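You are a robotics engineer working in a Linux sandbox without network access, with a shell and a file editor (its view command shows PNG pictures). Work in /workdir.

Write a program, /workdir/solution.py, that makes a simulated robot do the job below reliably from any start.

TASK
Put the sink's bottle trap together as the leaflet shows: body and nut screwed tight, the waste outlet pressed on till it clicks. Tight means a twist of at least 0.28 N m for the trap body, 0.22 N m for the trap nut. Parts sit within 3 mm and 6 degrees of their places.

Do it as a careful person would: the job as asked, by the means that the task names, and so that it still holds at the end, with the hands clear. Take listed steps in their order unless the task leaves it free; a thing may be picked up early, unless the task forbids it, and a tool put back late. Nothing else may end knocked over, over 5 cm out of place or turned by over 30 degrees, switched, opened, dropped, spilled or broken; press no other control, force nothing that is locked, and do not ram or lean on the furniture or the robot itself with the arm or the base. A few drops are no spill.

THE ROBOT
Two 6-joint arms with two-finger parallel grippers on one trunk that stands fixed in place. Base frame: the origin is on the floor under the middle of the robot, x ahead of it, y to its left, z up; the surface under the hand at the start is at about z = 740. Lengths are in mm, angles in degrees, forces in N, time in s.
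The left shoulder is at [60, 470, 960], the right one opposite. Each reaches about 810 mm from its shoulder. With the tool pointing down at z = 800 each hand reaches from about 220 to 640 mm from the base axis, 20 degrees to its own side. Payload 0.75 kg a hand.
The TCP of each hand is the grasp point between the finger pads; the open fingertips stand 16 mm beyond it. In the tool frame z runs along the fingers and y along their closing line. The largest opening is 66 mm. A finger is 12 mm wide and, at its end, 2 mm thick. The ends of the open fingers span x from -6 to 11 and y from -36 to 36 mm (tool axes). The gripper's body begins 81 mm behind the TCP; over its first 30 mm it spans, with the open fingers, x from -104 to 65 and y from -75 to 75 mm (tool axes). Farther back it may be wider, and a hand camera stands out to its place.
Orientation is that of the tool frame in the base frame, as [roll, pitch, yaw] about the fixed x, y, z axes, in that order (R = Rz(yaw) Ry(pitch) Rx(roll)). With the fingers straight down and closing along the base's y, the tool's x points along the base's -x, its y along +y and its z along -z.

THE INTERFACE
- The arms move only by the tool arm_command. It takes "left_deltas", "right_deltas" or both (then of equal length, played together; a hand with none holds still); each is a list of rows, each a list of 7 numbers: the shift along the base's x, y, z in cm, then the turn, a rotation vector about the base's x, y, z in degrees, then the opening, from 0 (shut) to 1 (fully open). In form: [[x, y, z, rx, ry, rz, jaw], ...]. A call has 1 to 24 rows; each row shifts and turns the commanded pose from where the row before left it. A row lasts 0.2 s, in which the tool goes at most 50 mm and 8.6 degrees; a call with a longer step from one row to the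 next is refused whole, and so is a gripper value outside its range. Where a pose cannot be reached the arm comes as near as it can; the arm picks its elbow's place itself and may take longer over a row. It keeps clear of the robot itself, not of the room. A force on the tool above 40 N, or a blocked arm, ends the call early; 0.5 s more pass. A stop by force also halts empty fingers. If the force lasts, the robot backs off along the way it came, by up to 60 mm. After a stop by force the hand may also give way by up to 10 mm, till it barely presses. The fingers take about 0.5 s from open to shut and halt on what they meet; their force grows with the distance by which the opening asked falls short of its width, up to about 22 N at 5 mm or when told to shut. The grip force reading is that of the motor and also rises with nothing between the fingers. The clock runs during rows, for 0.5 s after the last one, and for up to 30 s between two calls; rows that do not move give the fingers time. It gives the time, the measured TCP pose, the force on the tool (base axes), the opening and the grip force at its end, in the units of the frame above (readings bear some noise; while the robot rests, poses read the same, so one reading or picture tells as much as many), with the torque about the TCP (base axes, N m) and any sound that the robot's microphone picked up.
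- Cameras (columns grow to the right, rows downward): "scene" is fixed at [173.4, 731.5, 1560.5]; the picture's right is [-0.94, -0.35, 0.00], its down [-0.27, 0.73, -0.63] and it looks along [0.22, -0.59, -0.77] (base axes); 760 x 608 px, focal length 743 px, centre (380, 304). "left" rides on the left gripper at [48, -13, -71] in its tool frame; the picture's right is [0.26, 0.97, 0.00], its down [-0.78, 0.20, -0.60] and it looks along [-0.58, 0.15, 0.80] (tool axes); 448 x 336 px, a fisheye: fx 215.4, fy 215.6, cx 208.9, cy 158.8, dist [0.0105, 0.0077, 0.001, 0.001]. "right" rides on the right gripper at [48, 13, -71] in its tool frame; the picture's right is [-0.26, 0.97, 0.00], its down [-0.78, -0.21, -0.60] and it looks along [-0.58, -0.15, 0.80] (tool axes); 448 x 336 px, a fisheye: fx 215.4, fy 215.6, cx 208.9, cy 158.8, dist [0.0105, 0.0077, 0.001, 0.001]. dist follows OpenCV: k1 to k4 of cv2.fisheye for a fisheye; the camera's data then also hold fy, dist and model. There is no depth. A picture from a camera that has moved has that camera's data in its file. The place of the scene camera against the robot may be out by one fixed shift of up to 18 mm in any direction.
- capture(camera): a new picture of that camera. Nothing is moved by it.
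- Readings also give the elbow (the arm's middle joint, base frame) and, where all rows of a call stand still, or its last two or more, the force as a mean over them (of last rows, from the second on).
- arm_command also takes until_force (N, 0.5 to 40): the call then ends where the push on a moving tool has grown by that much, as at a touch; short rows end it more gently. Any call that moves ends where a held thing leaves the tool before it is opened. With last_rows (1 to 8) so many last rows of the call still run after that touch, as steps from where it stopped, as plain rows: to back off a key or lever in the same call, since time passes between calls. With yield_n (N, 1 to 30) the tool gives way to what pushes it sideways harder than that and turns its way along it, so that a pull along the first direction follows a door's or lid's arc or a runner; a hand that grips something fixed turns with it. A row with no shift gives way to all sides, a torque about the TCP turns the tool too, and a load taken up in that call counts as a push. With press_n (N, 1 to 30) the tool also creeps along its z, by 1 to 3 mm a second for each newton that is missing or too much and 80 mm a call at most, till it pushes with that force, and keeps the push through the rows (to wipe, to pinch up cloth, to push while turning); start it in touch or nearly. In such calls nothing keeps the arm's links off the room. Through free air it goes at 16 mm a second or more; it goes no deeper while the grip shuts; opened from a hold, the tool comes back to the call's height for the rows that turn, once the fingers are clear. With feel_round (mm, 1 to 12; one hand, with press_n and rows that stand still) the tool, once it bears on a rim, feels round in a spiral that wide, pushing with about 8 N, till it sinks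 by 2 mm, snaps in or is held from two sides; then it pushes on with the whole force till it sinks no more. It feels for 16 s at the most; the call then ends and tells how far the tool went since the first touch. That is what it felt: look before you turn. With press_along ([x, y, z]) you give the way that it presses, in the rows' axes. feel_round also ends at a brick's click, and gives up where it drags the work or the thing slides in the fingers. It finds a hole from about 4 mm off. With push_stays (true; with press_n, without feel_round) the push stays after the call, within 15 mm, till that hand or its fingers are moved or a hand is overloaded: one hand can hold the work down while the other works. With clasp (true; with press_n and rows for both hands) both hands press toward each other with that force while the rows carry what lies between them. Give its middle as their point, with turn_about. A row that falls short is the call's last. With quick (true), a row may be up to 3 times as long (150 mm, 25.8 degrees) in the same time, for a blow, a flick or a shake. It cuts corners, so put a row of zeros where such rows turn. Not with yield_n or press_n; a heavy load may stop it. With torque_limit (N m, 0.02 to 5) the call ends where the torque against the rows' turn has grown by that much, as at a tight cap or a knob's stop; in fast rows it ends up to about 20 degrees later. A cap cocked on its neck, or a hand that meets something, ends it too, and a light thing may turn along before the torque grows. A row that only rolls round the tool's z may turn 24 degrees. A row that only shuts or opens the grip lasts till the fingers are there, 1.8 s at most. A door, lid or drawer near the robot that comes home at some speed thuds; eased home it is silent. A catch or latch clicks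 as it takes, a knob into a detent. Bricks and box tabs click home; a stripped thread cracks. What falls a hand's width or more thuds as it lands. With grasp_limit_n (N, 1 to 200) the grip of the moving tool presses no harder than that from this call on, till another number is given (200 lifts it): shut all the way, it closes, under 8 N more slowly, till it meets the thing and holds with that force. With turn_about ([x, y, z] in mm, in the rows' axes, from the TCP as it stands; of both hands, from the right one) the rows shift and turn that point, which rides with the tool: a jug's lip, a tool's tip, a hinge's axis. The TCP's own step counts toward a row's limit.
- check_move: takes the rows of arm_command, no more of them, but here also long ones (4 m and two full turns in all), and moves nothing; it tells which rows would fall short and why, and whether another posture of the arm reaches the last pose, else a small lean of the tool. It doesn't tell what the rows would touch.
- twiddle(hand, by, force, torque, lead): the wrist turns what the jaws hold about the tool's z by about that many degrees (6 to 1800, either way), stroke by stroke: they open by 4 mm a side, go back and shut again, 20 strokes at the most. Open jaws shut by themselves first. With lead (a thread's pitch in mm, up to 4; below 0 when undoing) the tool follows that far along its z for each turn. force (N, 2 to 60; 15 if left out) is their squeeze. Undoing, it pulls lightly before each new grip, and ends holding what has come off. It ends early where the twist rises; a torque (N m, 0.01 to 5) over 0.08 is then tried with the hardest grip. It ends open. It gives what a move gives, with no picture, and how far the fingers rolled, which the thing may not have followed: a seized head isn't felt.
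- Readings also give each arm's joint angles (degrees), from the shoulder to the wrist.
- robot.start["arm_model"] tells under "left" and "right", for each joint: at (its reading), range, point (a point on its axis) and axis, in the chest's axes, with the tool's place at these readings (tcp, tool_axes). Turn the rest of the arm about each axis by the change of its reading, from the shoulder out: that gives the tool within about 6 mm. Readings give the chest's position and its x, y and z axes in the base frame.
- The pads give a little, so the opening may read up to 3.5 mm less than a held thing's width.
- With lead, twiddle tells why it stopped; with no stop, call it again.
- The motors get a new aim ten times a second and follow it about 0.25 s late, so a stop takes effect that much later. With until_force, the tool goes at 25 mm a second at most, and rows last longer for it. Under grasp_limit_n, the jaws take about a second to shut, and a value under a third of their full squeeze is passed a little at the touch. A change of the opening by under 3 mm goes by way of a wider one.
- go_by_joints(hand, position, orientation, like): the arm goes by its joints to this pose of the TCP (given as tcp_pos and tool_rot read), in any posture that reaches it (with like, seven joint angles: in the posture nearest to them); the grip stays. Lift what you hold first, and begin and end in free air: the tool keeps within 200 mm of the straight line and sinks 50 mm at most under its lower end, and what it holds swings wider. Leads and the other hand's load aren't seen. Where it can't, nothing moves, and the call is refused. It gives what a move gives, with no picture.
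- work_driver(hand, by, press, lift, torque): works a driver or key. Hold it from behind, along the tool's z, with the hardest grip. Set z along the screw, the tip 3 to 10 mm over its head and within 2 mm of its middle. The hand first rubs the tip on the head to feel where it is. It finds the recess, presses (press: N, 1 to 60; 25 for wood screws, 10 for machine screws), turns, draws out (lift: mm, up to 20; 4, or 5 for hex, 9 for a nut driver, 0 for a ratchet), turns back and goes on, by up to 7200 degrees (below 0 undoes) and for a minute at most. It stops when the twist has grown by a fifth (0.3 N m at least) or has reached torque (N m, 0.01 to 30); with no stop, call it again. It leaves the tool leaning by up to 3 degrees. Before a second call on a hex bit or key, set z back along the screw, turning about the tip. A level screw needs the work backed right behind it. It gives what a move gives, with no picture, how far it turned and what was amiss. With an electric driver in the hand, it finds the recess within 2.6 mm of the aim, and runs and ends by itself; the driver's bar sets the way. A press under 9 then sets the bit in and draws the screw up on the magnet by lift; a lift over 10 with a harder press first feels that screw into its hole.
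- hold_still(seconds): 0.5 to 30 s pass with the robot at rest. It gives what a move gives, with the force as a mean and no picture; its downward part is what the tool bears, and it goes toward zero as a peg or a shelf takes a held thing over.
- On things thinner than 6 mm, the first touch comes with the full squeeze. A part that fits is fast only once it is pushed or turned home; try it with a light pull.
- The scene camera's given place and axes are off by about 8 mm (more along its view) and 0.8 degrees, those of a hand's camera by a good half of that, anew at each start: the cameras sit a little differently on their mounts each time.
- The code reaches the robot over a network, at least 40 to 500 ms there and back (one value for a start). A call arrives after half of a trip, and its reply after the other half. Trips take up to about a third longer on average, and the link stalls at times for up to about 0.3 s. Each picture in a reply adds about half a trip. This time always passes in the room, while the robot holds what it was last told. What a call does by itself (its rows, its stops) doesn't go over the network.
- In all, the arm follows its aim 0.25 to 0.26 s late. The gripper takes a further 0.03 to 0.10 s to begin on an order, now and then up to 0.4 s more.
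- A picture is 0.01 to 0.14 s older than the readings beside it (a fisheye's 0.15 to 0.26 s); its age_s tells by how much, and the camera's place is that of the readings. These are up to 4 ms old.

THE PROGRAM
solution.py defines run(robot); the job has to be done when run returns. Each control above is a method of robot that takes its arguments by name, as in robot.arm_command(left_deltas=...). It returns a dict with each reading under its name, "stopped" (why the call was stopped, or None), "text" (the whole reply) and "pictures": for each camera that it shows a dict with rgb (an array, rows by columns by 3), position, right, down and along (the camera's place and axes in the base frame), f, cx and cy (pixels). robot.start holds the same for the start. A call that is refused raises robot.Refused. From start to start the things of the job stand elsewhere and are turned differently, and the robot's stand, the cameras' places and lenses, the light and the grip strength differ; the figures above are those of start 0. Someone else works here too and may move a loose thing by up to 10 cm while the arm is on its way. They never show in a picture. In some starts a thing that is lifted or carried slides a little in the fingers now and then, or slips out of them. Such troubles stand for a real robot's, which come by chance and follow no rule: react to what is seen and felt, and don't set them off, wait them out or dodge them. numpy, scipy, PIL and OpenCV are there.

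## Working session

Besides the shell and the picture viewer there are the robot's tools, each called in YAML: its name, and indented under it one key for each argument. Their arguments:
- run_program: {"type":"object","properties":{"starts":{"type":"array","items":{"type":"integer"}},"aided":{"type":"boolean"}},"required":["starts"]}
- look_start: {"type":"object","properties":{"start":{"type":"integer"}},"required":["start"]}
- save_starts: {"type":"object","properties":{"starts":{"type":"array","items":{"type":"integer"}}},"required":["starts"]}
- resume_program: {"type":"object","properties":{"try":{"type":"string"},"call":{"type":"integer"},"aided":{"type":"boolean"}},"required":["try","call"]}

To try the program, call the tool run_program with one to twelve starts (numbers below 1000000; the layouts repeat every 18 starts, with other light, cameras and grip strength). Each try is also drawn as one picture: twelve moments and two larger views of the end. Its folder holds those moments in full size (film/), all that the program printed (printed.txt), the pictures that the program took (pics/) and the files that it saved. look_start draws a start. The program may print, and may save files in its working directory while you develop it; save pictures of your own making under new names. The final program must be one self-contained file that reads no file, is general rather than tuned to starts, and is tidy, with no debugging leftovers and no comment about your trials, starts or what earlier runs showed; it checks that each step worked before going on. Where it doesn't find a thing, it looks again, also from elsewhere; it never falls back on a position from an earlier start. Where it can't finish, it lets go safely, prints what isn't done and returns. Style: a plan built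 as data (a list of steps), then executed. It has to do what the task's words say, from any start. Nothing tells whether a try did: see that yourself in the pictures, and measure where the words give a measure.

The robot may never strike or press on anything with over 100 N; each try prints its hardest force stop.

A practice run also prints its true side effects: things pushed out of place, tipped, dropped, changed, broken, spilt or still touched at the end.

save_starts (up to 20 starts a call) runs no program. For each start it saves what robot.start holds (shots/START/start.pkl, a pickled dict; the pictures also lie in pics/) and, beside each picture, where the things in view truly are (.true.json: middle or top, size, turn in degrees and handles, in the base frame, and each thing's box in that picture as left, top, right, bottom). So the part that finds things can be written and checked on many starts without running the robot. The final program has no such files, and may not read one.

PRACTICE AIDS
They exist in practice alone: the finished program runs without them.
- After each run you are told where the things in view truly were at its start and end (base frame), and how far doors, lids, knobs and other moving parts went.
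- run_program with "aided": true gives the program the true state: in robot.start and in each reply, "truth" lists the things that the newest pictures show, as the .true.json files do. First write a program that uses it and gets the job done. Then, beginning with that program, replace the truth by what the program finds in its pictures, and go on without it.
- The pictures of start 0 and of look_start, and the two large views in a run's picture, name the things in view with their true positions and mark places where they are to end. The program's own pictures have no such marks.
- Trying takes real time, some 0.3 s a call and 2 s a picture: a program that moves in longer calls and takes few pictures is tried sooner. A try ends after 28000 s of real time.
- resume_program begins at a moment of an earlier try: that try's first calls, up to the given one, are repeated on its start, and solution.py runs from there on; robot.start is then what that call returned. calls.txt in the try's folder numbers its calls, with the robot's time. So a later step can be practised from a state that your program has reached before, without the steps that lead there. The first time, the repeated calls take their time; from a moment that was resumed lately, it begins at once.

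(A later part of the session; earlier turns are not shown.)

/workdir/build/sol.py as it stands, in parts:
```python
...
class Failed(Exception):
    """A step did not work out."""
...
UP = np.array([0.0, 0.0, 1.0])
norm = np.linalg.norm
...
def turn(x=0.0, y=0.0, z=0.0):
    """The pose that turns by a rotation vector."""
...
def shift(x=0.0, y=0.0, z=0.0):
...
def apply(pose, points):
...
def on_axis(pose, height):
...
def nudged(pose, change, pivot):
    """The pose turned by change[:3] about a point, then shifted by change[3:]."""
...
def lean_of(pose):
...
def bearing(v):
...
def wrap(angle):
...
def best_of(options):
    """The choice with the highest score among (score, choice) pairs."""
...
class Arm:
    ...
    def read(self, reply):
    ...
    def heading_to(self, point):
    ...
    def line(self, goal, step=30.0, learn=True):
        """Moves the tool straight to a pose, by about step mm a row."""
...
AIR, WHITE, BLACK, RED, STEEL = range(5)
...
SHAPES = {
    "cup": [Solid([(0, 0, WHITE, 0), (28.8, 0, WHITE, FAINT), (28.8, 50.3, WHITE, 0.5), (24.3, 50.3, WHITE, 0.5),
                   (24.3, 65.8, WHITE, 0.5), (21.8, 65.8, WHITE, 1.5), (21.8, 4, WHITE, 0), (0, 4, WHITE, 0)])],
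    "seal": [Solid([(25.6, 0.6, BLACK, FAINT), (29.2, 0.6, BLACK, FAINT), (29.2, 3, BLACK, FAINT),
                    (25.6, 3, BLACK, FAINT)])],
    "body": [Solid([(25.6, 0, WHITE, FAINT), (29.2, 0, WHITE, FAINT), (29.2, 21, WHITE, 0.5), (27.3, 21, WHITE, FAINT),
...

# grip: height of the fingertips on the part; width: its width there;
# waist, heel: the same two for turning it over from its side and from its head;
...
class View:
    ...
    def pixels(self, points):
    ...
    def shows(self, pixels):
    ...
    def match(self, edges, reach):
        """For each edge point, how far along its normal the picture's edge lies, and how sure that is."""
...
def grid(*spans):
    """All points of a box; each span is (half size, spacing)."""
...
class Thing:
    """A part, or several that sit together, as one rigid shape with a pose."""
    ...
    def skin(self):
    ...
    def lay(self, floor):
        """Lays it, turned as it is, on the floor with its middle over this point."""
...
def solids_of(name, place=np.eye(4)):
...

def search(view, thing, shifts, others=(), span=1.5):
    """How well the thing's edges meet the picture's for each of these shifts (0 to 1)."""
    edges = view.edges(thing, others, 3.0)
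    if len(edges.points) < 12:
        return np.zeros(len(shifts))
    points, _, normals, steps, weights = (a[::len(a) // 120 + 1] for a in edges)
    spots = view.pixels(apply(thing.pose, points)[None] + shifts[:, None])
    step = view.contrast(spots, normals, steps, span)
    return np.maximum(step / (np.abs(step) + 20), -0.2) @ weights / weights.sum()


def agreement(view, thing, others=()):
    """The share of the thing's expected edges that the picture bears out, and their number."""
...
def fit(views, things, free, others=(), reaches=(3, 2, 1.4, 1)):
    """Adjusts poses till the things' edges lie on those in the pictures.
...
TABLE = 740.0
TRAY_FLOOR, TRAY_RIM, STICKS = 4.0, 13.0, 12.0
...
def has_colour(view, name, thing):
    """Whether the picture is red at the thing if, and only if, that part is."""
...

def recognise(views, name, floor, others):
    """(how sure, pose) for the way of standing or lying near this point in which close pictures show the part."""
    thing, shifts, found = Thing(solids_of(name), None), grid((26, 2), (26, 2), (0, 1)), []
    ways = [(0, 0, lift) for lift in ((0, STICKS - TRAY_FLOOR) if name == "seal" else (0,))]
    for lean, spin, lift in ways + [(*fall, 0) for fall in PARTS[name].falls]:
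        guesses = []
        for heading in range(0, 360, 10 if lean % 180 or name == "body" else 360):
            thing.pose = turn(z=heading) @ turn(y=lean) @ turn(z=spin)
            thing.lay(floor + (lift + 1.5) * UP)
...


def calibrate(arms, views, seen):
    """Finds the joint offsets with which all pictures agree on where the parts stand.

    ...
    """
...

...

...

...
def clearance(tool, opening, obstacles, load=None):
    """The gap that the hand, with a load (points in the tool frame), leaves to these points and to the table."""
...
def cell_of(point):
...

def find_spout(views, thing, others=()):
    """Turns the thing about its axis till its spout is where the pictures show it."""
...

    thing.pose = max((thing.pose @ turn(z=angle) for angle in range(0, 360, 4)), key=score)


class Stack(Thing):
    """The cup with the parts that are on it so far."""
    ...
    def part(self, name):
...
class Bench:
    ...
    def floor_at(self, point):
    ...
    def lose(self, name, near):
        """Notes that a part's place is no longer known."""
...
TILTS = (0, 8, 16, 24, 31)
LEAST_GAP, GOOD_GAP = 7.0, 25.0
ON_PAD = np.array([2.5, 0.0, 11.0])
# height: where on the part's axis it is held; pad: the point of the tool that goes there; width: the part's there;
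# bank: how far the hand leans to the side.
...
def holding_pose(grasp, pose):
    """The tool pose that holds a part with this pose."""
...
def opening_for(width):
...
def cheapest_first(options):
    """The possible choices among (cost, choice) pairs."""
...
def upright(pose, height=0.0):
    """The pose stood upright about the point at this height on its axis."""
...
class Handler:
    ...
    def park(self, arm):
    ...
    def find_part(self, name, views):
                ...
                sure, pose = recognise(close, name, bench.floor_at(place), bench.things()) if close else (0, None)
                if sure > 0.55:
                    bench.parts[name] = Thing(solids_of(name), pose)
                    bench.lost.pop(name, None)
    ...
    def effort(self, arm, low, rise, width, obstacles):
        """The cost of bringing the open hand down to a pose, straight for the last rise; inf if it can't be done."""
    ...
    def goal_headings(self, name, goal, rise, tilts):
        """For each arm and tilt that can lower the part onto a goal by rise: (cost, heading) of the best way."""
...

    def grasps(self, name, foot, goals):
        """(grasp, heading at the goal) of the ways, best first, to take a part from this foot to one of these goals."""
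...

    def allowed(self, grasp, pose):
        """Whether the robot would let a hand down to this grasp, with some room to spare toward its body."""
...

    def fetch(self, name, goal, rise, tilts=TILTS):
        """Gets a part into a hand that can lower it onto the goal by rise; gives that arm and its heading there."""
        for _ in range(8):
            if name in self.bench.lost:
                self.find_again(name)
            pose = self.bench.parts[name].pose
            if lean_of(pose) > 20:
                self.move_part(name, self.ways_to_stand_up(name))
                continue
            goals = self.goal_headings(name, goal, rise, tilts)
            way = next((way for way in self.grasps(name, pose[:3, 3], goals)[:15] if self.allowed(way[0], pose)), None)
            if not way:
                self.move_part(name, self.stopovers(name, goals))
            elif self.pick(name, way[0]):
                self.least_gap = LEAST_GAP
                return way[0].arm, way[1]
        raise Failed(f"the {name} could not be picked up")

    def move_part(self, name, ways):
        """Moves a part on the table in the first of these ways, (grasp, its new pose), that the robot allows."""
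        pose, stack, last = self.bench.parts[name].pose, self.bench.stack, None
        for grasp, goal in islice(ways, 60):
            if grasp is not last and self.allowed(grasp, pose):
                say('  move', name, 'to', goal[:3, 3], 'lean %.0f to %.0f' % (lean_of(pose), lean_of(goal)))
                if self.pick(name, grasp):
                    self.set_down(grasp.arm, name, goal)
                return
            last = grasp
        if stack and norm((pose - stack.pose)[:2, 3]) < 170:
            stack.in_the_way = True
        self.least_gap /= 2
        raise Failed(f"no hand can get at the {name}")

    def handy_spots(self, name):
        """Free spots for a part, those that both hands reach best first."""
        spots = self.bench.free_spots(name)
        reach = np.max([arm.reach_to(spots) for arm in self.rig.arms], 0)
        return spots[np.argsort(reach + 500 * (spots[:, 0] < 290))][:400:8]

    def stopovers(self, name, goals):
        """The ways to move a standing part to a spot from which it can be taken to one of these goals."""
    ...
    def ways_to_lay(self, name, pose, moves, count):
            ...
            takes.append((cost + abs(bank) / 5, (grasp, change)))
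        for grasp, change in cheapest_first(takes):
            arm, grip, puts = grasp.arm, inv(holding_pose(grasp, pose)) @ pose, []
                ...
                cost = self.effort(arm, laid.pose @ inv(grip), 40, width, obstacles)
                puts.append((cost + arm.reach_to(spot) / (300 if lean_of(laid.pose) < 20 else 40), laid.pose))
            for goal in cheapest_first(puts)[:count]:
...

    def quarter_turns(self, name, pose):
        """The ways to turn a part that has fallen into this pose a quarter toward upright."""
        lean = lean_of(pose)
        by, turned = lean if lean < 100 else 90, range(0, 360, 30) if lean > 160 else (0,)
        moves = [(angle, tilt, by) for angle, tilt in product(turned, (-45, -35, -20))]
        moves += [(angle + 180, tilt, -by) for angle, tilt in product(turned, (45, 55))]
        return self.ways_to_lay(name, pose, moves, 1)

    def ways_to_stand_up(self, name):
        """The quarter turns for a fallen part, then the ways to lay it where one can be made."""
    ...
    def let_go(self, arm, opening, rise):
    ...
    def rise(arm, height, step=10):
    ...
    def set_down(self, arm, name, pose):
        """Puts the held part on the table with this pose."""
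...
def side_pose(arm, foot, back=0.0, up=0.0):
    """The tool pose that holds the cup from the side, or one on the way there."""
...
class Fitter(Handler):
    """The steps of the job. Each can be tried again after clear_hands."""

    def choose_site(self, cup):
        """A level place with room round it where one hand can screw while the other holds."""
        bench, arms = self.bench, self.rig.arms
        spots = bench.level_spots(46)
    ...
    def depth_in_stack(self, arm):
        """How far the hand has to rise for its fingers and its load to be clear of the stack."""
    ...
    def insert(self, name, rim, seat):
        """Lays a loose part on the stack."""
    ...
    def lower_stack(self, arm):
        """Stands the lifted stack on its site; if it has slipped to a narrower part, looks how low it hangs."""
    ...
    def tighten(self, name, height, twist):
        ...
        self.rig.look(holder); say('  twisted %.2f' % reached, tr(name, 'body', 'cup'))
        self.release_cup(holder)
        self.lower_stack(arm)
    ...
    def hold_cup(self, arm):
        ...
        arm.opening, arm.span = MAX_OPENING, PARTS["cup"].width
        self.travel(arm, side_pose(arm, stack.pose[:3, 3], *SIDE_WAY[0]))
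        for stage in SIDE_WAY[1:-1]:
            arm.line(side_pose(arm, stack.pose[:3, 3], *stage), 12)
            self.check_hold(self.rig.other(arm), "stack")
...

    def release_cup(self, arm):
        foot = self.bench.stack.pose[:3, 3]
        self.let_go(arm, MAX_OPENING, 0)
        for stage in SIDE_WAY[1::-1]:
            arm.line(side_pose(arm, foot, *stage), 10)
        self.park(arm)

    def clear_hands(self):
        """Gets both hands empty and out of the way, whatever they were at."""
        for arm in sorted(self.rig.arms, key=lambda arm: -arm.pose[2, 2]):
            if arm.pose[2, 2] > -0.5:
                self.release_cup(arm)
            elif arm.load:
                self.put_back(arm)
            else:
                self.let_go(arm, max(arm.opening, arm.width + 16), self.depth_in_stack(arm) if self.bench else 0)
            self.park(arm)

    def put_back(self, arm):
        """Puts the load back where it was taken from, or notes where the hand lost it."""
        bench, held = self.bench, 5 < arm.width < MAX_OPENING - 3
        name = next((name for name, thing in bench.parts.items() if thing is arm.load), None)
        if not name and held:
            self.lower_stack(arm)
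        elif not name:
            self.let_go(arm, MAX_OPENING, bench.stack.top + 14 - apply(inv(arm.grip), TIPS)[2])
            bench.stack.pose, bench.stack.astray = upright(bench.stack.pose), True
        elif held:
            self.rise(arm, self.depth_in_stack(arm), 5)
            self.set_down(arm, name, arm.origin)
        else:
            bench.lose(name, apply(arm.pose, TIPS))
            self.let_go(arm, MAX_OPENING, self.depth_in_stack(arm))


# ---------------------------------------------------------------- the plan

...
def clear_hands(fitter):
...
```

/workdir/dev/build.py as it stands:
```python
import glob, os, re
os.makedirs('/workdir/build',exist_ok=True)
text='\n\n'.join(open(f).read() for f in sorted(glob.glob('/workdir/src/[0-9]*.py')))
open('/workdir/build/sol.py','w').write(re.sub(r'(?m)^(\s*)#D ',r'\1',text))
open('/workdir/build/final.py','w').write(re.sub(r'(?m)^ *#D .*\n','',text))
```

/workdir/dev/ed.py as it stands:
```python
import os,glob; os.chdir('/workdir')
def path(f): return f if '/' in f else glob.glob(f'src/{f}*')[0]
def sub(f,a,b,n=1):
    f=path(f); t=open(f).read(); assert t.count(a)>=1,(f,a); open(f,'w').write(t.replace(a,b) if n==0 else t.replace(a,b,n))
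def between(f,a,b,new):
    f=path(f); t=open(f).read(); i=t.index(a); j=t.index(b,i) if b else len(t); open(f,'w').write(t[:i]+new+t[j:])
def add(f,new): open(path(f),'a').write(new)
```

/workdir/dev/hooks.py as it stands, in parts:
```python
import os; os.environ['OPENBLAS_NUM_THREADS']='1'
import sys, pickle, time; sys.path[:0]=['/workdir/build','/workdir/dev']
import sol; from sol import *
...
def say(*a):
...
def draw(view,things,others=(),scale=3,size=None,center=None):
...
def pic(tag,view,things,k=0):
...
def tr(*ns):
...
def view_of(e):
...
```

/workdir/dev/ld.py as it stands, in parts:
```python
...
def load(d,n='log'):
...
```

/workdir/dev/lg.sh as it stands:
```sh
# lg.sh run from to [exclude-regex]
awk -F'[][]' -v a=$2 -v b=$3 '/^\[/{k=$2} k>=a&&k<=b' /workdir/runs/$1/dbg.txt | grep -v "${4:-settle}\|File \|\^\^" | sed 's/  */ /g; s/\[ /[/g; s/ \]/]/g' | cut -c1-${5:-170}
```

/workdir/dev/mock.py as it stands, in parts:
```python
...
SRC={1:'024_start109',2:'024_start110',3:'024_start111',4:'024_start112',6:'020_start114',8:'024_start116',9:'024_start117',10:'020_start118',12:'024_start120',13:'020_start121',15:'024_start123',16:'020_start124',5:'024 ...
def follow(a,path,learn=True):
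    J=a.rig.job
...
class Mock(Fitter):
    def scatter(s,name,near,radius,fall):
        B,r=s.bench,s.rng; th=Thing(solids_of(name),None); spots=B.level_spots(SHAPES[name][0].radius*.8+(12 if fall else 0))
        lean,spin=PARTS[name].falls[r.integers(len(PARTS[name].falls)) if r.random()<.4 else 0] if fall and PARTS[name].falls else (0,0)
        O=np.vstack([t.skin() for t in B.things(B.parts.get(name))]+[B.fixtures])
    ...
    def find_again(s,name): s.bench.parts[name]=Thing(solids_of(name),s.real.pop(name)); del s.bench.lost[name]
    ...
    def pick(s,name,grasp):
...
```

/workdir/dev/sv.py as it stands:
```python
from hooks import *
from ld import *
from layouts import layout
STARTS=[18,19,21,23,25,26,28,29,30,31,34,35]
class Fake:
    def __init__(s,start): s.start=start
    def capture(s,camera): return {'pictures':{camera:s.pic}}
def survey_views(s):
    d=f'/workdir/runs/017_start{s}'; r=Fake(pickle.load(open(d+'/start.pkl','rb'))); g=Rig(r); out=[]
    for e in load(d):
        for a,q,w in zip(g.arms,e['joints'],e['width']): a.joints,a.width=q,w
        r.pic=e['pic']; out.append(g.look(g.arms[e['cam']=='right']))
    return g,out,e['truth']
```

```bash
cd /workdir
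cat > /tmp/t.py <<'E'
import sys; sys.path.insert(0,'/workdir/dev')
from hooks import *
from ld import *
ims=[]
for s,n,c0,c1 in [(303,'body',54,160),(307,'body',56,165),(308,'outlet',326,452),(309,'cup',153,264),(309,'body',641,744),(300,'cup',148,168),(303,'sieve',390,416),(310,'cup',127,148),(311,'pipe',378,396),(304,'body',77,96),(307,'seal',460,515),(302,'nut',380,436)]:
    L=[e for e in load(f'/workdir/runs/030_start{s}') if c0<e['call']<=c1]
    t=L[-1]['truth'][n]; p=np.array([*t['centre'][:2],765.])
    def cost(e):
        v=view_of(e); uv=v.pixels(p+grid((25,25),(25,25),(0,1))[None]); return norm(e['pose'][:3,3]-p)+300*(1-v.shows(uv).mean())
    e=min(L,key=cost); v=view_of(e); im=draw(v,[],scale=1.5,size=330,center=p); cv2.putText(im,f"{s} {n} {e['call']}",(4,16),0,.55,(0,255,255),2); ims.append(im)
cv2.imwrite('/tmp/a.png',np.vstack([np.hstack(ims[i:i+4]) for i in (0,4,8)]))
E
python3 /tmp/t.py
```

```text
(no output)
```

View /tmp/a.png

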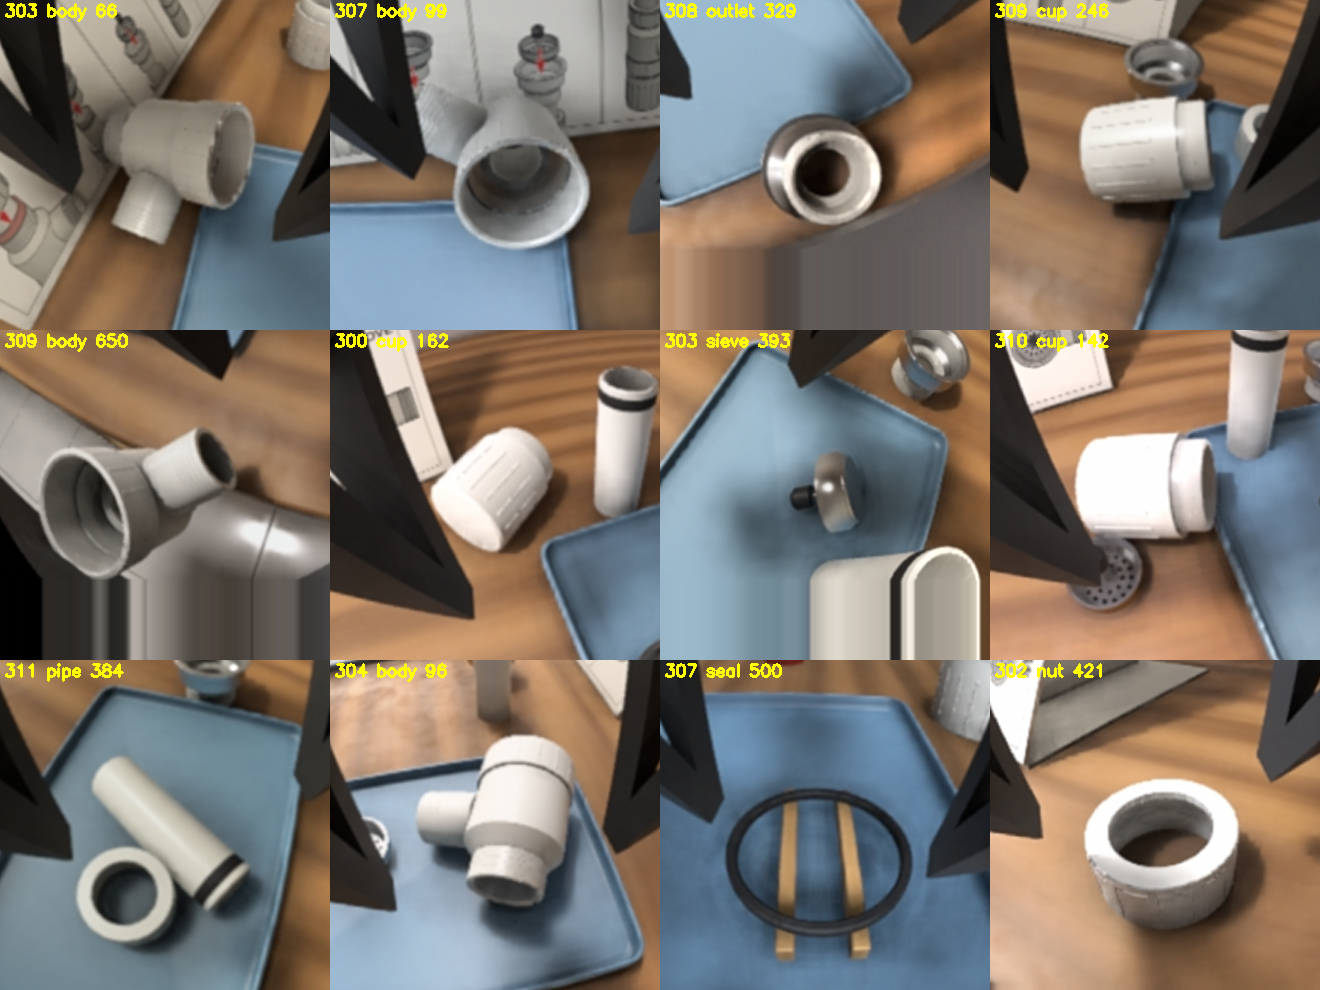

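```bash
cd /workdir
cat > dev/recset.py <<'E'
"""python3 recset.py RUN -> /workdir/dev/rec/RUN_start_call.pkl cases"""
from hooks import *
from ld import load
import glob,re
os.makedirs('/workdir/dev/rec',exist_ok=True)
for d in sorted(glob.glob(f'/workdir/runs/{sys.argv[1]}_start*')):
    L=load(d); st=sorted(int(f.split('_d')[-1][:-4]) for f in glob.glob(d+'/state_d*.pkl')); last=0
    for l in open(d+'/dbg.txt'):
        m=re.match(r'\[(\d+)\]\s+recognise (\w+) \[\((\d+)',l)
        if not m: continue
        c,n=int(m[1]),m[2]; E=[e for e in L if last<e['call']<=c][-3:]; last=c
        if not [s for s in st if s<=c]: continue
        B=pickle.load(open(d+'/state_d%d.pkl'%max(s for s in st if s<=c),'rb'))[0].bench
        P=[apply(e['tool'],(-70,0,e['tool'][2,3]-740)) for e in E]; p=np.median(P,0); E=[e for e,q in zip(E,P) if norm(q-p)<60] or E[-1:]
        t=E[-1]['truth'][n]; others={k:v.pose for k,v in B.parts.items() if k!=n}
        pickle.dump(dict(E=E,name=n,floor=B.floor_at(p),others=others,truth=t,old=int(m[3])),open(f'/workdir/dev/rec/{sys.argv[1]}_{d[-3:]}_{c:03d}_{n}_{"pos" if norm(p[:2]-t["centre"][:2])<40 else "neg"}.pkl','wb'))
E
cd dev && python3 recset.py 030; ls rec | grep -c pos; ls rec | grep -c neg; du -sh rec; python3 - <<'E'
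import pickle,glob,sys
sys.path.insert(0,'/workdir/dev')
from hooks import *
for f in sorted(glob.glob('/workdir/dev/rec/*.pkl')):
    c=pickle.load(open(f,'rb'))
    if ('pos' in f and c['old']<70) or ('neg' in f and c['old']>48): print(f[21:-4],c['old'],c['truth']['tilt'],len(c['E']),'d%.0f'%norm(c['floor'][:2]-c['truth']['centre'][:2]),end=' | ')
print(c['truth'])
E
```

```text
107
77
251M	rec
300_168_cup_neg 79 90 3 d49 | 300_251_pipe_neg 58 90 3 d51 | 301_364_sieve_pos 66 0 3 d4 | 301_537_body_pos 56 110 3 d22 | 302_080_body_pos 36 87 3 d20 | 302_263_body_pos 53 9 3 d9 | 302_337_body_pos 55 9 3 d19 | 303_072_body_pos 51 110 3 d23 | 303_138_body_pos 52 110 3 d10 | 303_183_body_pos 51 110 3 d27 | 303_258_body_pos 52 110 3 d14 | 305_317_sieve_pos 63 0 3 d5 | 305_460_body_pos 35 103 3 d30 | 305_562_body_pos 58 103 3 d30 | 307_074_body_pos 33 118 3 d38 | 307_147_body_pos 33 118 3 d16 | 307_188_body_pos 34 118 3 d40 | 307_216_body_pos 30 118 3 d39 | 307_262_body_pos 34 118 3 d18 | 307_489_sieve_pos 67 0 3 d2 | 308_280_pipe_pos 56 90 3 d36 | 308_344_outlet_pos 31 162 3 d12 | 308_362_outlet_pos 35 162 3 d20 | 308_428_outlet_pos 32 162 3 d15 | 308_452_outlet_pos 35 162 3 d6 | 308_476_outlet_pos 33 162 3 d12 | 308_560_outlet_pos 31 162 3 d16 | 309_171_cup_pos 43 73 3 d15 | 309_246_cup_pos 38 73 3 d7 | 309_287_cup_pos 46 73 3 d14 | 309_362_cup_pos 38 73 3 d6 | 309_582_sieve_pos 68 0 3 d3 | 310_148_cup_pos 57 81 3 d17 | 311_324_sieve_pos 69 0 3 d2 | {'name': 'trap body', 'centre': [321.0, 168.0, 767.0], 'size': [87.0, 58.0, 84.0], 'yaw': -68.0, 'tilt': 93, 'foot_top_z': [732.0, 802.0], 'call': 524}
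```

```bash
cd /workdir && cat > dev/rect.py <<'E'
"""python3 rect.py PATTERN.. -> recognise offline"""
from hooks import *
import glob
from multiprocessing import Pool
LIVE['quiet']=1
def one(f):
    c=pickle.load(open(f,'rb')); V=[view_of(e) for e in c['E']]; n=c['name']; t=c['truth']; t0=time.process_time()
    s,P=sol.recognise(V,n,c['floor'],[Thing(solids_of(k),p) for k,p in c['others'].items()])
    mid=apply(P,(14.5*(n=='body'),0,SHAPES[n][0].middle)); e=mid-t['centre']; dl=lean_of(P)-t['tilt']
    good=norm(e)<9 and abs(dl)<7
    return f[21:-4],c['old'],s,good,t['tilt'],dl,e,time.process_time()-t0
if __name__=='__main__':
    F=sorted({f for p in sys.argv[1:] for f in glob.glob(f'/workdir/dev/rec/*{p}*')}); R=Pool(2).map(one,F,1); pickle.dump(R,open('/tmp/rect.pkl','wb'))
    for r in R:
        if len(R)<45 or ('pos' in r[0] and (not r[3] or r[2]<.62)) or ('neg' in r[0] and not r[3] and r[2]>.46): print(r[0],r[1],'-> %.2f'%r[2],'ok ' if r[3] else 'BAD','t%d %+.0f'%r[4:6],r[6].round())
    print('pos good',sum(r[3] and r[2]>.55 for r in R if 'pos' in r[0]),'of',sum('pos' in r[0] for r in R),'false',sum(not r[3] and r[2]>.55 for r in R),'time %.1f'%np.mean([r[7] for r in R]),'lean err %.1f'%np.sqrt(np.mean([r[5]**2 for r in R if r[3]])))
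E
python3 - <<'E'
import sys; sys.path.insert(0,'/workdir/dev')
from ed import *
t=open(path('55')).read(); i=t.index('def find_spout'); j=t.index('class Stack'); fs=t[i:j]; open(path('55'),'w').write(t[:i]+t[j:])
between('45','def recognise','def calibrate',fs+'''def attitudes(name):
    """Turns of a part, about 15 degrees apart, that cover the ways in which it can stand, lean or lie."""
    for lean in range(0, 181 if PARTS[name].waists else 16, 15):
        for heading in np.linspace(0, 360, int(24 * np.sin(np.radians(lean))) + 1, endpoint=False):
            yield turn(z=heading) @ turn(y=lean)


def recognise(views, name, floor, others):
    """(how sure, pose) for the way of standing or lying near this point in which close pictures show the part."""
    thing, core, guesses, found = Thing(solids_of(name), None), Thing(solids_of(name)[:1], None), [], []
    shifts = np.vstack([grid((36, 3), (36, 3), (0, 1)) + lift * UP for lift in (2, 9)])
    for core.pose in attitudes(name):
        core.lay(floor)
        score = sum(search(view, core, shifts, others, 2.5, 60) for view in views)
        guesses.append((score.max(), shift(*shifts[score.argmax()]) @ core.pose))
    for _, core.pose in guesses[:1] + sorted(guesses[1:], key=lambda guess: -guess[0])[:10]:
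        pivot, copies = shift(*on_axis(core.pose, SHAPES[name][0].middle)), [copy(view) for view in views]
        fit(views, [core], [(core, pivot, [6, 6, 6, 4, 4, 4])], others, (5, 4, 3))
        thing.pose = core.pose
        if name == "body":
            find_spout(views, thing, others, 12)
        fit(copies, [thing], [(thing, pivot, [4, 4, 4, 3, 3, 3])]
            + [(view, view.pose, [0.2, 0.2, 0.2, 0.5, 0.5, 0.5]) for view in copies], others)
        seen = [(*agreement(view, thing, others), has_colour(view, name, thing)) for view in copies]
        found.append((np.prod(seen, 1).sum() / (np.sum(seen, 0)[1] + 5) + 0.02 * (not found), thing.pose))
    #D say('  recognise', name, sorted({(int(100 * s), round(lean_of(p), -1)) for s, p in found})[:-6:-1], tr(name)); thing.pose = best_of(found); [pic('rec', v, [thing], k) for k, v in enumerate(views[::-1])]
    return max(found, key=lambda guess: guess[0])


''')
sub('45','def find_spout(views, thing, others=()):','def find_spout(views, thing, others=(), step=4):')
sub('45','range(0, 360, 4)), key=score)','range(0, 360, step)), key=score)')
sub('40','others=(), span=1.5):','others=(), span=1.5, count=120):')
sub('40','len(a) // 120 + 1','len(a) // count + 1')
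sub('40','"""How well the thing\'s edges meet the picture\'s for each of these shifts (0 to 1)."""','"""How well up to count points of the thing\'s edges meet the picture\'s for each of these shifts (0 to 1)."""')
between('32','# grip: height',None,'''# grip: height of the fingertips on the part; width: its width there; waists: such pairs for a part that has fallen;
# ahead: how far beyond the stack it is held for the camera to see past it;
# ring: inner and outer radius, height and stuff of the ring by which it is spotted.
Part = namedtuple("Part", "grip width waists ahead ring")
PARTS = {
    "cup": Part(38, 57, [(38, 57), (16, 57)], 0, (21.8, 24.3, 65.8, WHITE)),
    "seal": Part(-1.5, 57.5, [], -20, (25.6, 29.2, 2, BLACK)),
    "body": Part(72, 38.7, [(76, 38.7), (10, 58)], 42, (16.4, 19.9, 83.8, WHITE)),
    "pipe": Part(72, 30.8, [(62, 30.8), (30, 30.8)], 20, (13.6, 15.8, 99.5, WHITE)),
    "washer": Part(2, 38.3, [], 10, (16.4, 19.8, 5, RED)),
    "nut": Part(9, 47.5, [(13, 47.5)], 22, (16.6, 24.3, 23.4, WHITE)),
    "outlet": Part(31, 58, [(39, 58.5), (9, 39.3)], 25, (24.9, 29.5, 42, STEEL)),
    "sieve": Part(25, 12.6, [(12, 43)], 12, (19.8, 21.8, 16, STEEL)),
}
''')
E
python3 dev/build.py; cd dev; time timeout 570 python3 rect.py 300_168 300_251 301_364 301_537 302_080 302_263 302_337 303_072 303_138 305_317 305_460 305_562 307_074 307_147 307_262 307_489 308_280 308_344 308_452 309_171 309_246 309_582 310_148 311_324
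```

```text
300_168_cup_neg 79 -> 0.54 BAD t90 -0 [-9.  8.  5.]
300_251_pipe_neg 58 -> 0.88 ok  t90 -0 [ 3. -3.  2.]
301_364_sieve_pos 66 -> 0.67 ok  t0 +2 [-2.  2.  1.]
301_537_body_pos 56 -> 0.88 ok  t110 -0 [-3.  4.  2.]
302_080_body_pos 36 -> 0.82 ok  t87 +1 [-2. -1. -0.]
302_263_body_pos 53 -> 0.83 ok  t9 +0 [-0. -1.  0.]
302_337_body_pos 55 -> 0.82 ok  t9 +0 [-0. -1.  0.]
303_072_body_pos 51 -> 0.87 ok  t110 +1 [-2.  3.  1.]
303_138_body_pos 52 -> 0.86 ok  t110 +0 [-2.  3.  1.]
305_317_sieve_pos 63 -> 0.65 ok  t0 +2 [-4. -2.  2.]
305_460_body_pos 35 -> 0.79 ok  t103 +1 [-6. -4.  2.]
305_562_body_pos 58 -> 0.81 ok  t103 +1 [-6. -5.  1.]
307_074_body_pos 33 -> 0.80 ok  t118 +1 [ 1. -0.  1.]
307_147_body_pos 33 -> 0.80 ok  t118 +1 [ 0. -0.  1.]
307_262_body_pos 34 -> 0.80 ok  t118 +1 [ 1. -0.  1.]
307_489_sieve_pos 67 -> 0.69 ok  t0 +3 [-0. -2. -0.]
308_280_pipe_pos 56 -> 0.91 ok  t90 -1 [-5.  0.  1.]
308_344_outlet_pos 31 -> 0.47 ok  t162 +0 [-3.  1.  2.]
308_452_outlet_pos 35 -> 0.48 ok  t162 -0 [-3.  1.  2.]
309_171_cup_pos 43 -> 0.78 ok  t73 +1 [0. 3. 4.]
309_246_cup_pos 38 -> 0.71 ok  t73 +1 [1. 3. 3.]
309_582_sieve_pos 68 -> 0.69 ok  t0 +3 [-1.  2.  0.]
310_148_cup_pos 57 -> 0.74 ok  t81 -0 [-0. -0.  2.]
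311_324_sieve_pos 69 -> 0.74 BAD t0 +120 [  2.  -4. -10.]
pos good 19 of 22 false 1 time 7.9 lean err 1.2
real	1m38.211s
user	3m7.512s
sys	0m5.495s
```

```bash
cd /workdir && python3 - <<'E'
import sys; sys.path.insert(0,'/workdir/dev')
from ed import *
sub('45','''        found.append((np.prod(seen, 1).sum() / (np.sum(seen, 0)[1] + 5) + 0.02 * (not found), thing.pose))
''','''        off_ground = max(abs(thing.skin()[:, 2].min() - TABLE - STICKS / 2) - 9, 0)
        found.append((np.prod(seen, 1).sum() / (np.sum(seen, 0)[1] + 5) + 0.03 * ((not found) - off_ground), thing.pose))
''')
sub('45','grid((36, 3), (36, 3), (0, 1))','grid((42, 3), (42, 3), (0, 1))')
E
python3 dev/build.py; cd dev; mkdir -p /tmp/b1; cp ../build/sol.py /tmp/b1/; (python3 rect.py 030 > /tmp/rect.txt 2>&1 &) ; sleep 3; sed -n 1,20p ../src/00_head.py
```

```text
"""Assembles the sink's bottle trap with two arms, guided by the hand cameras.

Lengths are in mm and angles in degrees; poses are 4 x 4 matrices in the base frame.
"""
from collections import namedtuple
from contextlib import suppress
from copy import copy
from itertools import islice, product

import cv2
import numpy as np
from scipy.spatial.transform import Rotation


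class Failed(Exception):
    """A step did not work out."""
```

```bash
cd /workdir && python3 - <<'E'
import sys; sys.path.insert(0,'/workdir/dev')
from ed import *
between('60','    def fetch(','    def handy_spots','''    def fetch(self, name, goal, rise, tilts=TILTS):
        """Gets a part into a hand that can lower it onto the goal by rise; gives that arm and its heading there."""
        for _ in range(8):
            if name in self.bench.lost:
                self.find_again(name)
            pose, way, moves = self.bench.parts[name].pose, None, self.ways_to_stand_up(name)
            if lean_of(pose) < STANDING:
                goals = self.goal_headings(name, goal, rise, tilts)
                ways, moves = self.grasps(name, pose, goals)[:15], self.stopovers(name, goals)
                way = next((way for way in ways if self.allowed(way[0], pose)), None)
            if way and self.pick(name, way[0]):
                self.least_gap = LEAST_GAP
                return way[0].arm, way[1]
            if not way and not self.move_part(name, moves):
                self.make_room(name)
                raise Failed(f"no hand can get at the {name}")
        raise Failed(f"the {name} could not be picked up")

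    def move_part(self, name, ways):
        """Tries the first of these ways, (grasp, the part's new pose), that the robot allows; tells if there is one."""
        pose, last = self.bench.parts[name].pose, None
        for grasp, goal in islice(ways, 60):
            if grasp is not last and self.allowed(grasp, pose):
                #D say('  move', name, 'to', goal[:3, 3], 'lean %.0f to %.0f' % (lean_of(pose), lean_of(goal)), 'at', grasp.height)
                if self.pick(name, grasp):
                    self.set_down(grasp.arm, name, goal)
                return True
            last = grasp
        return False

    def make_room(self, name):
        """Moves a neighbour away from a part; failing that, has the stack moved and puts up with narrower gaps."""
        parts, stack = self.bench.parts, self.bench.stack
        middle = on_axis(parts[name].pose, SHAPES[name][0].middle)[:2]
        for gap, other in sorted((norm(thing.pose[:2, 3] - middle), other) for other, thing in parts.items()):
            if other != name and gap < 140 and lean_of(parts[other].pose) < STANDING:
                spots = [spot for spot in self.handy_spots(other) if norm(spot[:2] - middle) > 180]
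                if self.move_part(other, (way for spot in spots for way in self.ways_to_carry(other, spot))):
                    return
        if stack and norm(stack.pose[:2, 3] - middle) < 170:
            stack.in_the_way = True
        self.least_gap /= 2

''')
between('60','    def stopovers(','        for grasp, change in cheapest_first(takes):','''    def ways_to_carry(self, name, spot):
        """The ways to move a standing part to a spot."""
        pose = self.bench.parts[name].pose
        return [(grasp, nudged(upright(pose), np.r_[0, 0, heading - grasp.heading, spot - pose[:3, 3]], pose[:3, 3]))
                for grasp, heading in self.grasps(name, pose, self.goal_headings(name, spot, 20, TILTS))[:15]]

    def stopovers(self, name, goals):
        """The ways to move a standing part to a spot from which it can be taken to one of these goals."""
        for spot in self.handy_spots(name):
            ways = self.ways_to_carry(name, spot)
            if ways and self.grasps(name, ways[0][1], goals):
                yield from ways

    def ways_to_lay(self, name, pose, moves, count):
        """The ways to take a fallen part from this pose to free spots, up to count for each grasp.

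        Each move is (the hand's heading from the part's axis, its tilt, the change of its tilt on the way).
        """
        thing, lean = self.bench.parts[name], lean_of(pose)
        obstacles, skin, takes = self.bench.obstacles(thing), Thing(thing.solids, pose).skin(), []
        banks = (0, -20, 20) if name != "body" and abs(lean - 90) < 15 else (0,)
        axes = range(0, 360, 30) if lean > 172 else (bearing(pose[:, 2]),)
        for (angle, tilt, change), (height, width) in product(moves, PARTS[name].waists):
            over_middle = (height - SHAPES[name][0].middle) * np.cos(np.radians(lean - abs(change) / 2))
            for axis, arm, bank in product(axes, self.rig.arms, banks) if over_middle > -7 else ():
                grasp = Grasp(arm, height, ON_PAD, width, tilt, axis + angle, bank)
                low = holding_pose(grasp, pose)
                if all(clearance(shift(z=z) @ low, opening_for(width), skin) > 0 for z in (0, 20, 40)):
                    takes.append((self.effort(arm, low, 60, width, obstacles) + abs(bank) / 5, (grasp, change)))
''')
between('60','    def quarter_turns(','    def ways_to_stand_up','''    def quarter_turns(self, name, pose):
        """The ways to turn a part that has fallen into this pose upright, or a quarter toward it."""
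        lean = lean_of(pose)
        for by in (lean,) if lean < 100 else (lean, 90) if lean < 125 else (90,):
            moves = [(0, tilt, by) for tilt in (-45, -35, -20)] + [(180, tilt, -by) for tilt in (45, 55)]
            yield from self.ways_to_lay(name, pose, moves, 1)

''')
sub('60','lean_of(laid.pose) < 20 else','lean_of(laid.pose) < STANDING else')
sub('60','LEAST_GAP, GOOD_GAP = 7.0, 25.0\n','LEAST_GAP, GOOD_GAP = 7.0, 25.0\nSTANDING = 20.0  # The lean up to which a part counts as standing.\n')
between('60','    def grasps(','    def allowed(','''    def grasps(self, name, pose, goals):
        """(grasp, heading at the goal) of the ways, best first, to take a part from this pose to one of these goals."""
        bench, foot, options = self.bench, pose[:3, 3], []
        obstacles, clear = bench.obstacles(bench.parts[name]), SHAPES[name][0].height - PARTS[name].grip + 25
        for (arm, tilt), (cost, goal_heading) in goals.items():
            headings = arm.heading_to(foot) + np.arange(-160, 161, 16)
            if name == "seal" and foot[2] > bench.floor_at(foot)[2] + 6:
                sticks = bench.tray_headings[int(bench.tray[cell_of(foot)]) - 1]
                headings = headings[np.abs(wrap(2 * (headings - sticks))) < 50]
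            if name == "body":
                headings = headings[np.abs(wrap(headings - bearing(pose[:, 0]))) < 115]
            for grasp in (standing_grasp(arm, name, tilt, heading) for heading in headings):
                low = holding_pose(grasp, pose)
                askew = max(abs(low[:, 1] @ pose[:, 2]) - 0.05, 0)
                take = self.effort(arm, low, clear, grasp.width, obstacles)
                options.append((take + cost + tilt / 10 + 20 * askew, (grasp, goal_heading)))
        #D say('  grasps', np.round(sorted(o[0] for o in options)[:1], 1))
        return cheapest_first(options)

''')
sub('60','''                if sure > 0.55:
''','''                if sure > (0.45 if PARTS[name].ring[3] == STEEL else 0.58):
''')
between('70','    def clear_hands(',None,'''    def clear_hands(self):
        """Gets both hands empty and out of the way, whatever they were at."""
        if self.holder:
            self.release_cup()
        for arm in sorted(self.rig.arms, key=lambda arm: arm.pose[2, 3]):
            if arm.load:
                self.put_back(arm)
            else:
                self.let_go(arm, max(arm.opening, arm.width + 16), self.depth_in_stack(arm) if self.bench else 0)
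            self.park(arm)

    def put_back(self, arm):
        """Puts the load back where it was taken from, or notes where the hand lost it."""
        bench, held, tips = self.bench, 5 < arm.width < MAX_OPENING - 3, apply(arm.pose, TIPS)
        name = next((name for name, thing in bench.parts.items() if thing is arm.load), None)
        if not name and held:
            self.lower_stack(arm)
        elif not name:
            bench.stack.astray = True
            self.let_go(arm, MAX_OPENING, bench.stack.top + 14 - apply(inv(arm.grip), TIPS)[2])
            bench.stack.pose = upright(bench.stack.pose)
        elif held:
            self.rise(arm, self.depth_in_stack(arm), 5)
            self.set_down(arm, name, arm.origin)
        else:
            depth, arm.load = self.depth_in_stack(arm), None
            bench.lose(name, tips)
            self.let_go(arm, MAX_OPENING, depth)
''')
sub('70','''    def release_cup(self, arm):
        foot = self.bench.stack.pose[:3, 3]
''','''    def release_cup(self):
        arm, foot = self.holder, self.bench.stack.pose[:3, 3]
''')
sub('70','''            arm.line(side_pose(arm, foot, *stage), 10)
        self.park(arm)
''','''            arm.line(side_pose(arm, foot, *stage), 10)
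        self.holder = None
        self.park(arm)
''')
sub('70','self.release_cup(holder)','self.release_cup()')
sub('70','''*SIDE_WAY[0]))
        for stage''','''*SIDE_WAY[0]))
        self.holder = arm
        for stage''')
sub('70','''after clear_hands."""

''','''after clear_hands."""

    holder = None

''')
sub('dev/mock.py',"lean,spin=PARTS[name].falls[r.integers(len(PARTS[name].falls)) if r.random()<.4 else 0] if fall and PARTS[name].falls else (0,0)","F=FALLS.get(name); lean,spin=F[r.integers(len(F)) if r.random()<.5 else 0] if fall and F else (0,0)")
sub('dev/mock.py',"def follow(","FALLS=dict(cup=[(90,0),(180,0),(73,0),(105,0)],pipe=[(90,0),(180,0),(82,0)],nut=[(90,0),(180,0),(160,0),(15,0)],body=[(93,78),(93,-78),(180,0),(145,0),(108,50),(118,-40),(9,0)],outlet=[(77,0),(180,0),(162,0)],sieve=[(88,0),(127,0)])\ndef follow(")
E
for a in "304 96 112" "306 71 89" "308 198 212" "300 370 390"; do set -- $a; sh dev/lg.sh 030_start$1 $2 $3 travel 190; echo; done | head -50
```

```text
[96] recognise body [(77, 90.0), (65, 90.0), (38, 90.0), (37, 90.0), (35, 100.0)] body [510. -69.] z729 yaw155 t93
[96] --- found body body [510. -69.] z729 yaw155 t93 lean 93
[97] move body to [320. -330. 740.] lean 93 to 0
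[97] grasp body right tilt -35 heading -115 bank 0 body [510. -69.] z729 yaw155 t93
[100] sight body moved [0.6 0.3 0.] err [16.7 37.1 48.2] tilt [84.1 -39.6] yaw -1 q 0.80 233
[101] settle 0 [0.3 0.2 0.2 -0.9 1. 0.9]
[102] sight body moved [-0. -0.1 -0.1] err [16.5 37.1 47.8] tilt [84.1 -39.2] yaw -1 q 0.77 258
[109] settle 6 [-0.2 -0. 0.3 -0.1 0.4 -0.4]
[110] shut body 38.9 miss [0. -0. -0.5] F [-0.7 -0.5 2.3]
[111] TROUBLE the body is not in the fingers
[112] REPLY arm_command {'stopped': 'stopped in row 1 (right hand): the held thing left the tool; the commanded pose is now the measured one'}
[112] TROUBLE clearing the right arm stopped short: stopped in row 1 (right hand): the held thing left the tool; the commanded pose is now the measured one
[112] CRASH -- NOT RECOVERED',name,tr(name)); gone.append(name)
 clear_hands(fitter)
 return fitter.clear_hands()
 self.put_back(arm)
 self.let_go(arm, MAX_OPENING, bench.stack.top + 14 - apply(inv(arm.grip), TIPS)[2])
AttributeError: 'NoneType' object has no attribute 'top'


[71] recognise body [(82, 90.0), (67, 90.0), (35, 0.0), (34, 100.0), (34, 90.0)] body [432. 396.] z729 yaw75 t93
[71] --- found body body [432. 396.] z729 yaw75 t93 lean 93
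[72] move body to [430. -0. 744.] lean 93 to 0
[72] grasp body left tilt 45 heading 345 bank 0 body [432. 396.] z729 yaw75 t93
[74] sight body moved [0.4 1.6 -0.] err [45.4 -7.6 46.3] tilt [-22.4 -89.4] yaw 0 q 0.80 234
[76] settle 1 [-0.1 0. 0.6 -0.4 -0.2 0.3]
[77] sight body moved [-0.3 -0.9 0.1] err [45. -8.8 46.6] tilt [-22.7 -89.5] yaw 0 q 0.80 281
[86] settle 7 [-0.3 -0.1 -0.1 -1. -0.1 0.3]
[87] shut body 39.2 miss [1.7 0.8 0.6] F [1. -1.1 1.6]
[88] REPLY arm_command {'stopped': 'stopped in row 4 (left hand): the held thing left the tool; the commanded pose is now the measured one'}
[88] TROUBLE the left arm stopped short: stopped in row 4 (left hand): the held thing left the tool; the commanded pose is now the measured one

[198] recognise body [(84, 90.0), (64, 90.0), (59, 90.0), (47, 100.0), (45, 90.0)] body [398. 311.] z729 yaw20 t93
[198] --- found body body [398. 311.] z729 yaw20 t93 lean 92
[199] move body to [420. 300. 744.] lean 92 to 0
[199] grasp body left tilt -20 heading 111 bank 0 body [398. 311.] z729 yaw20 t93
[201] sight body moved [0.9 -1.1 -0.1] err [14.8 -42. 46.1] tilt [-86.6 -33.] yaw 0 q 0.89 230
[202] settle 0 [0.3 0. -0.2 -0.5 0.8 -0.6]
[203] sight body moved [-0.3 -0.3 -1.7] err [14.9 -42. 46.7] tilt [-87.8 -34.] yaw 0 q 0.87 224
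[208] settle 4 [-0. 0.3 -0.2 -0.4 -0.3 -0.3]
[209] shut body 38.8 miss [-0.6 -0. 0.2] F [-0.6 0.6 2.3]
[211] REPLY arm_command {'stopped': 'stopped in row 14 (left hand): the held thing left the tool; the commanded pose is now the measured one'}
[211] TROUBLE the left arm stopped short: stopped in row 14 (left hand): the held thing left the tool; the commanded pose is now the measured one

[372] recognise seal [(97, 10.0), (96, 10.0)] seal [355. 288.] z743 yaw-97 t9
[372] --- found seal seal [355. 288.] z743 yaw-97 t9 lean 8
[372] --- recovered seal seal [355. 288.] z743 yaw-97 t9
[372] grasps [1.2]
[373] grasp body left tilt 0 heading -96 bank 0 body [431. 221.] z744 yaw-164 t0
[375] sight body moved [1.9 -0.9 0.4] err [7.1 -1.7 1.6] tilt [0.1 -0.2] yaw 0 q 0.87 217
```

```bash
cd /workdir && python3 - <<'E'
import glob,re
for f in sorted(glob.glob('runs/030_*/dbg.txt')+glob.glob('runs/026_*/dbg.txt')):
    L=open(f).read().splitlines()
    for i,l in enumerate(L):
        if re.search(r'move body .* lean [1-9]\d',l):
            o=[f[5:17].replace('start',''),l.split()[0],l.split('lean')[1]]
            for m in L[i+1:i+22]:
                if 'grasp body' in m: o.append(re.search(r'tilt -?\d+',m)[0])
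                if 'shut' in m: o.append(m.split()[3])
                if 'load change' in m: o.append(m.split('change')[1]); break
                if 'TROUBLE' in m: o.append('LOST'); break
            print(re.sub(' +',' ',' '.join(o)))
E
cat dev/slides.py | head -20; cat /tmp/rect.txt
```

```text
026_109 [90] 100 to 100 tilt 0 39.4 [-0.6 1. -1.6] [0.7 0.3 0.1] q 0.73 209 w 39.4
026_109 [119] 99 to 0 tilt -35 39.3 [ 0.2 -0.5 -0. ] [ 0.5 -0.1 -0.9] q 0.85 192 w 39.2
026_109 [352] 94 to 0 tilt 45 39.1 [ 0.7 -0.6 0.3] [-0.9 -0.1 -0.3] q 0.87 204 w 39.1
026_110 [165] 94 to 0 tilt -20 38.6 [ 0.5 -1. 0.2] [-0.7 -0.6 -0.3] q 0.80 207 w 38.6
030_300 [80] 105 to 15 tilt -45 58.1 [-0.2 0.5 -0. ] [0.2 0.2 0.5] q 0.88 183 w 58.1
030_300 [453] 84 to 0 tilt -20 39.3 [ 0. -1.2 -1.5] [ 1.4 -0. -1.6] q 0.79 192 w 38.8
030_301 [78] 93 to 0 tilt 45 39.1 [-1.8 0.4 0.9] [0.9 0.2 2. ] q 0.78 186 w 39.1
030_301 [194] 93 to 0 tilt 55 38.9 [ 1. -0.9 1.1] [-0.2 -0.3 1.1] q 0.87 171 w 38.9
030_301 [538] 101 to 101 tilt 15 57.6 [-0.3 1.4 -0.1] [-0.9 0.1 0.1] q 0.60 168 w 57.6
030_301 [558] 100 to 10 tilt -45 57.7 [ 0.1 -2.6 -0.4] [-3. 0.1 2.5] q 0.82 244 w 57.7
030_302 [146] 88 to 0 tilt -20 39.1 [ 0. -1.7 0.1] [ 1.8 -0. -0.4] q 0.79 184 w 39.3
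030_302 [525] 100 to 100 tilt -15 57.8 [-0.2 -1. 0.3] [ 0.4 -0.2 -0.6] q 0.77 225 w 57.8
030_302 [547] 99 to 0 tilt -20 39.2 [-0.1 -1.4 0.8] [-0.5 -0. -1. ] q 0.80 193 w 39.2
030_304 [97] 93 to 0 tilt -35 38.9 LOST
030_305 [212] 106 to 16 tilt -45 57.6 [-0.2 0. -0.6] [ 0.2 -0.1 0.2] q 0.75 200 w 57.6
030_305 [568] 101 to 101 tilt 45 57.7 [ 0.9 2. -1. ] [-2.4 -0. 1.1] q 0.87 188 w 57.7
030_305 [598] 100 to 10 tilt -35 57.7 [ 0. -9.2 1.4] [-3.6 -0.5 1.7] q 0.75 202 w 57.7
030_306 [72] 93 to 0 tilt 45 39.2 LOST
030_306 [115] 93 to 0 tilt 45 39.1 [0.2 5.7 0.2] [ 1.6 -0.3 1.6] q 0.75 174 w 38.7
030_306 [212] 84 to 84 tilt 30 38.9 [ 1.8 0.9 -0.5] [ 2. -0.4 -0.6] q 0.68 214 w 38.9
030_306 [241] 84 to 0 tilt -35 39.1 [ 2. 4.1 -0.8] [-0.9 -0.2 4.8] q 0.83 257 w 38.7
030_306 [555] 94 to 0 tilt -35 39.0 [ 1.2 -1.6 1.4] [-2. -0.6 3.9] q 0.70 217 w 39.0
030_308 [75] 93 to 0 tilt -20 39.1 [ 3.5 -1.2 1.2] [ 1.7 -0.6 2.1] q 0.85 195 w 38.8
030_308 [199] 92 to 0 tilt -20 38.8 LOST
030_309 [113] 93 to 0 tilt -20 38.8 [-0.4 -0. -0.9] [-0.5 0.5 0.8] q 0.77 200 w 38.9
030_310 [84] 83 to 0 tilt -20 38.6 [ 0.4 -1.8 -0. ] [ 1.3 -0.5 -0.5] q 0.81 201 w 38.6
030_310 [452] 91 to 0 tilt -20 38.8 [ 0.2 -0.2 -0.2] [0.7 0.3 0.4] q 0.83 218 w 38.8
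030_311 [73] 93 to 0 tilt -35 38.7 [ 0.3 -0.7 0.3] [-0. -0. -0.2] q 0.83 180 w 38.7
030_311 [206] 105 to 105 tilt -30 57.9 [ 0.2 -1.3 -0.5] [ 0.9 0. -0.2] q 0.82 225 w 57.9
030_311 [225] 104 to 14 tilt 55 tilt 0 38.8
030_311 [247] 93 to 93 tilt 0 38.8 [-0.4 0.2 -0.8] [-0.8 -0.2 -0.2] q 0.69 207 w 38.8
030_311 [267] 92 to 0 tilt -35 38.9 [-0.3 -0.9 0.1] [ 0.1 -0.1 -0.7] q 0.79 208 w 38.9
030_311 [525] 93 to 93 tilt -30 38.5 [-0.1 -0.2 0.1] [-2.8 -0.6 -4. ] q 0.46 129 w 38.4
030_311 [543] 91 to 0 tilt 45 38.9 [-2.9 -0.5 3. ] [-0.6 0.3 -0.2] q 0.76 184 w 38.9
import sys,glob,re,numpy as np
for run in sys.argv[1:]:
  for d in sorted(glob.glob(f'/workdir/runs/{run}_start*')):
    out=[];name=''
    for l in open(d+'/dbg.txt'):
        w=l.split()
        if len(w)>2 and w[1]=='shut': name=w[2]
        if len(w)>2 and w[1]=='load':
            a,b=[np.array(x.split(),float) for x in re.findall(r'\[([^\]]*)\]',l)[1:3]]
            if np.linalg.norm(b)>2.5 or np.linalg.norm(a)>6: out.append(f"{w[0]}{name} ({b[0]:.0f},{b[2]:.0f}) {a[1]:.0f}°")
        if 'REPLY' in l and 'left the tool' in l: out.append(f'{w[0]}{name} OUT')
    print(d[-3:],*out[:9])
```

```bash
cd /workdir; for i in $(seq 57); do [ -s /tmp/rect.txt ] && break; sleep 10; done; cat /tmp/rect.txt
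```

```text
(no output)
```

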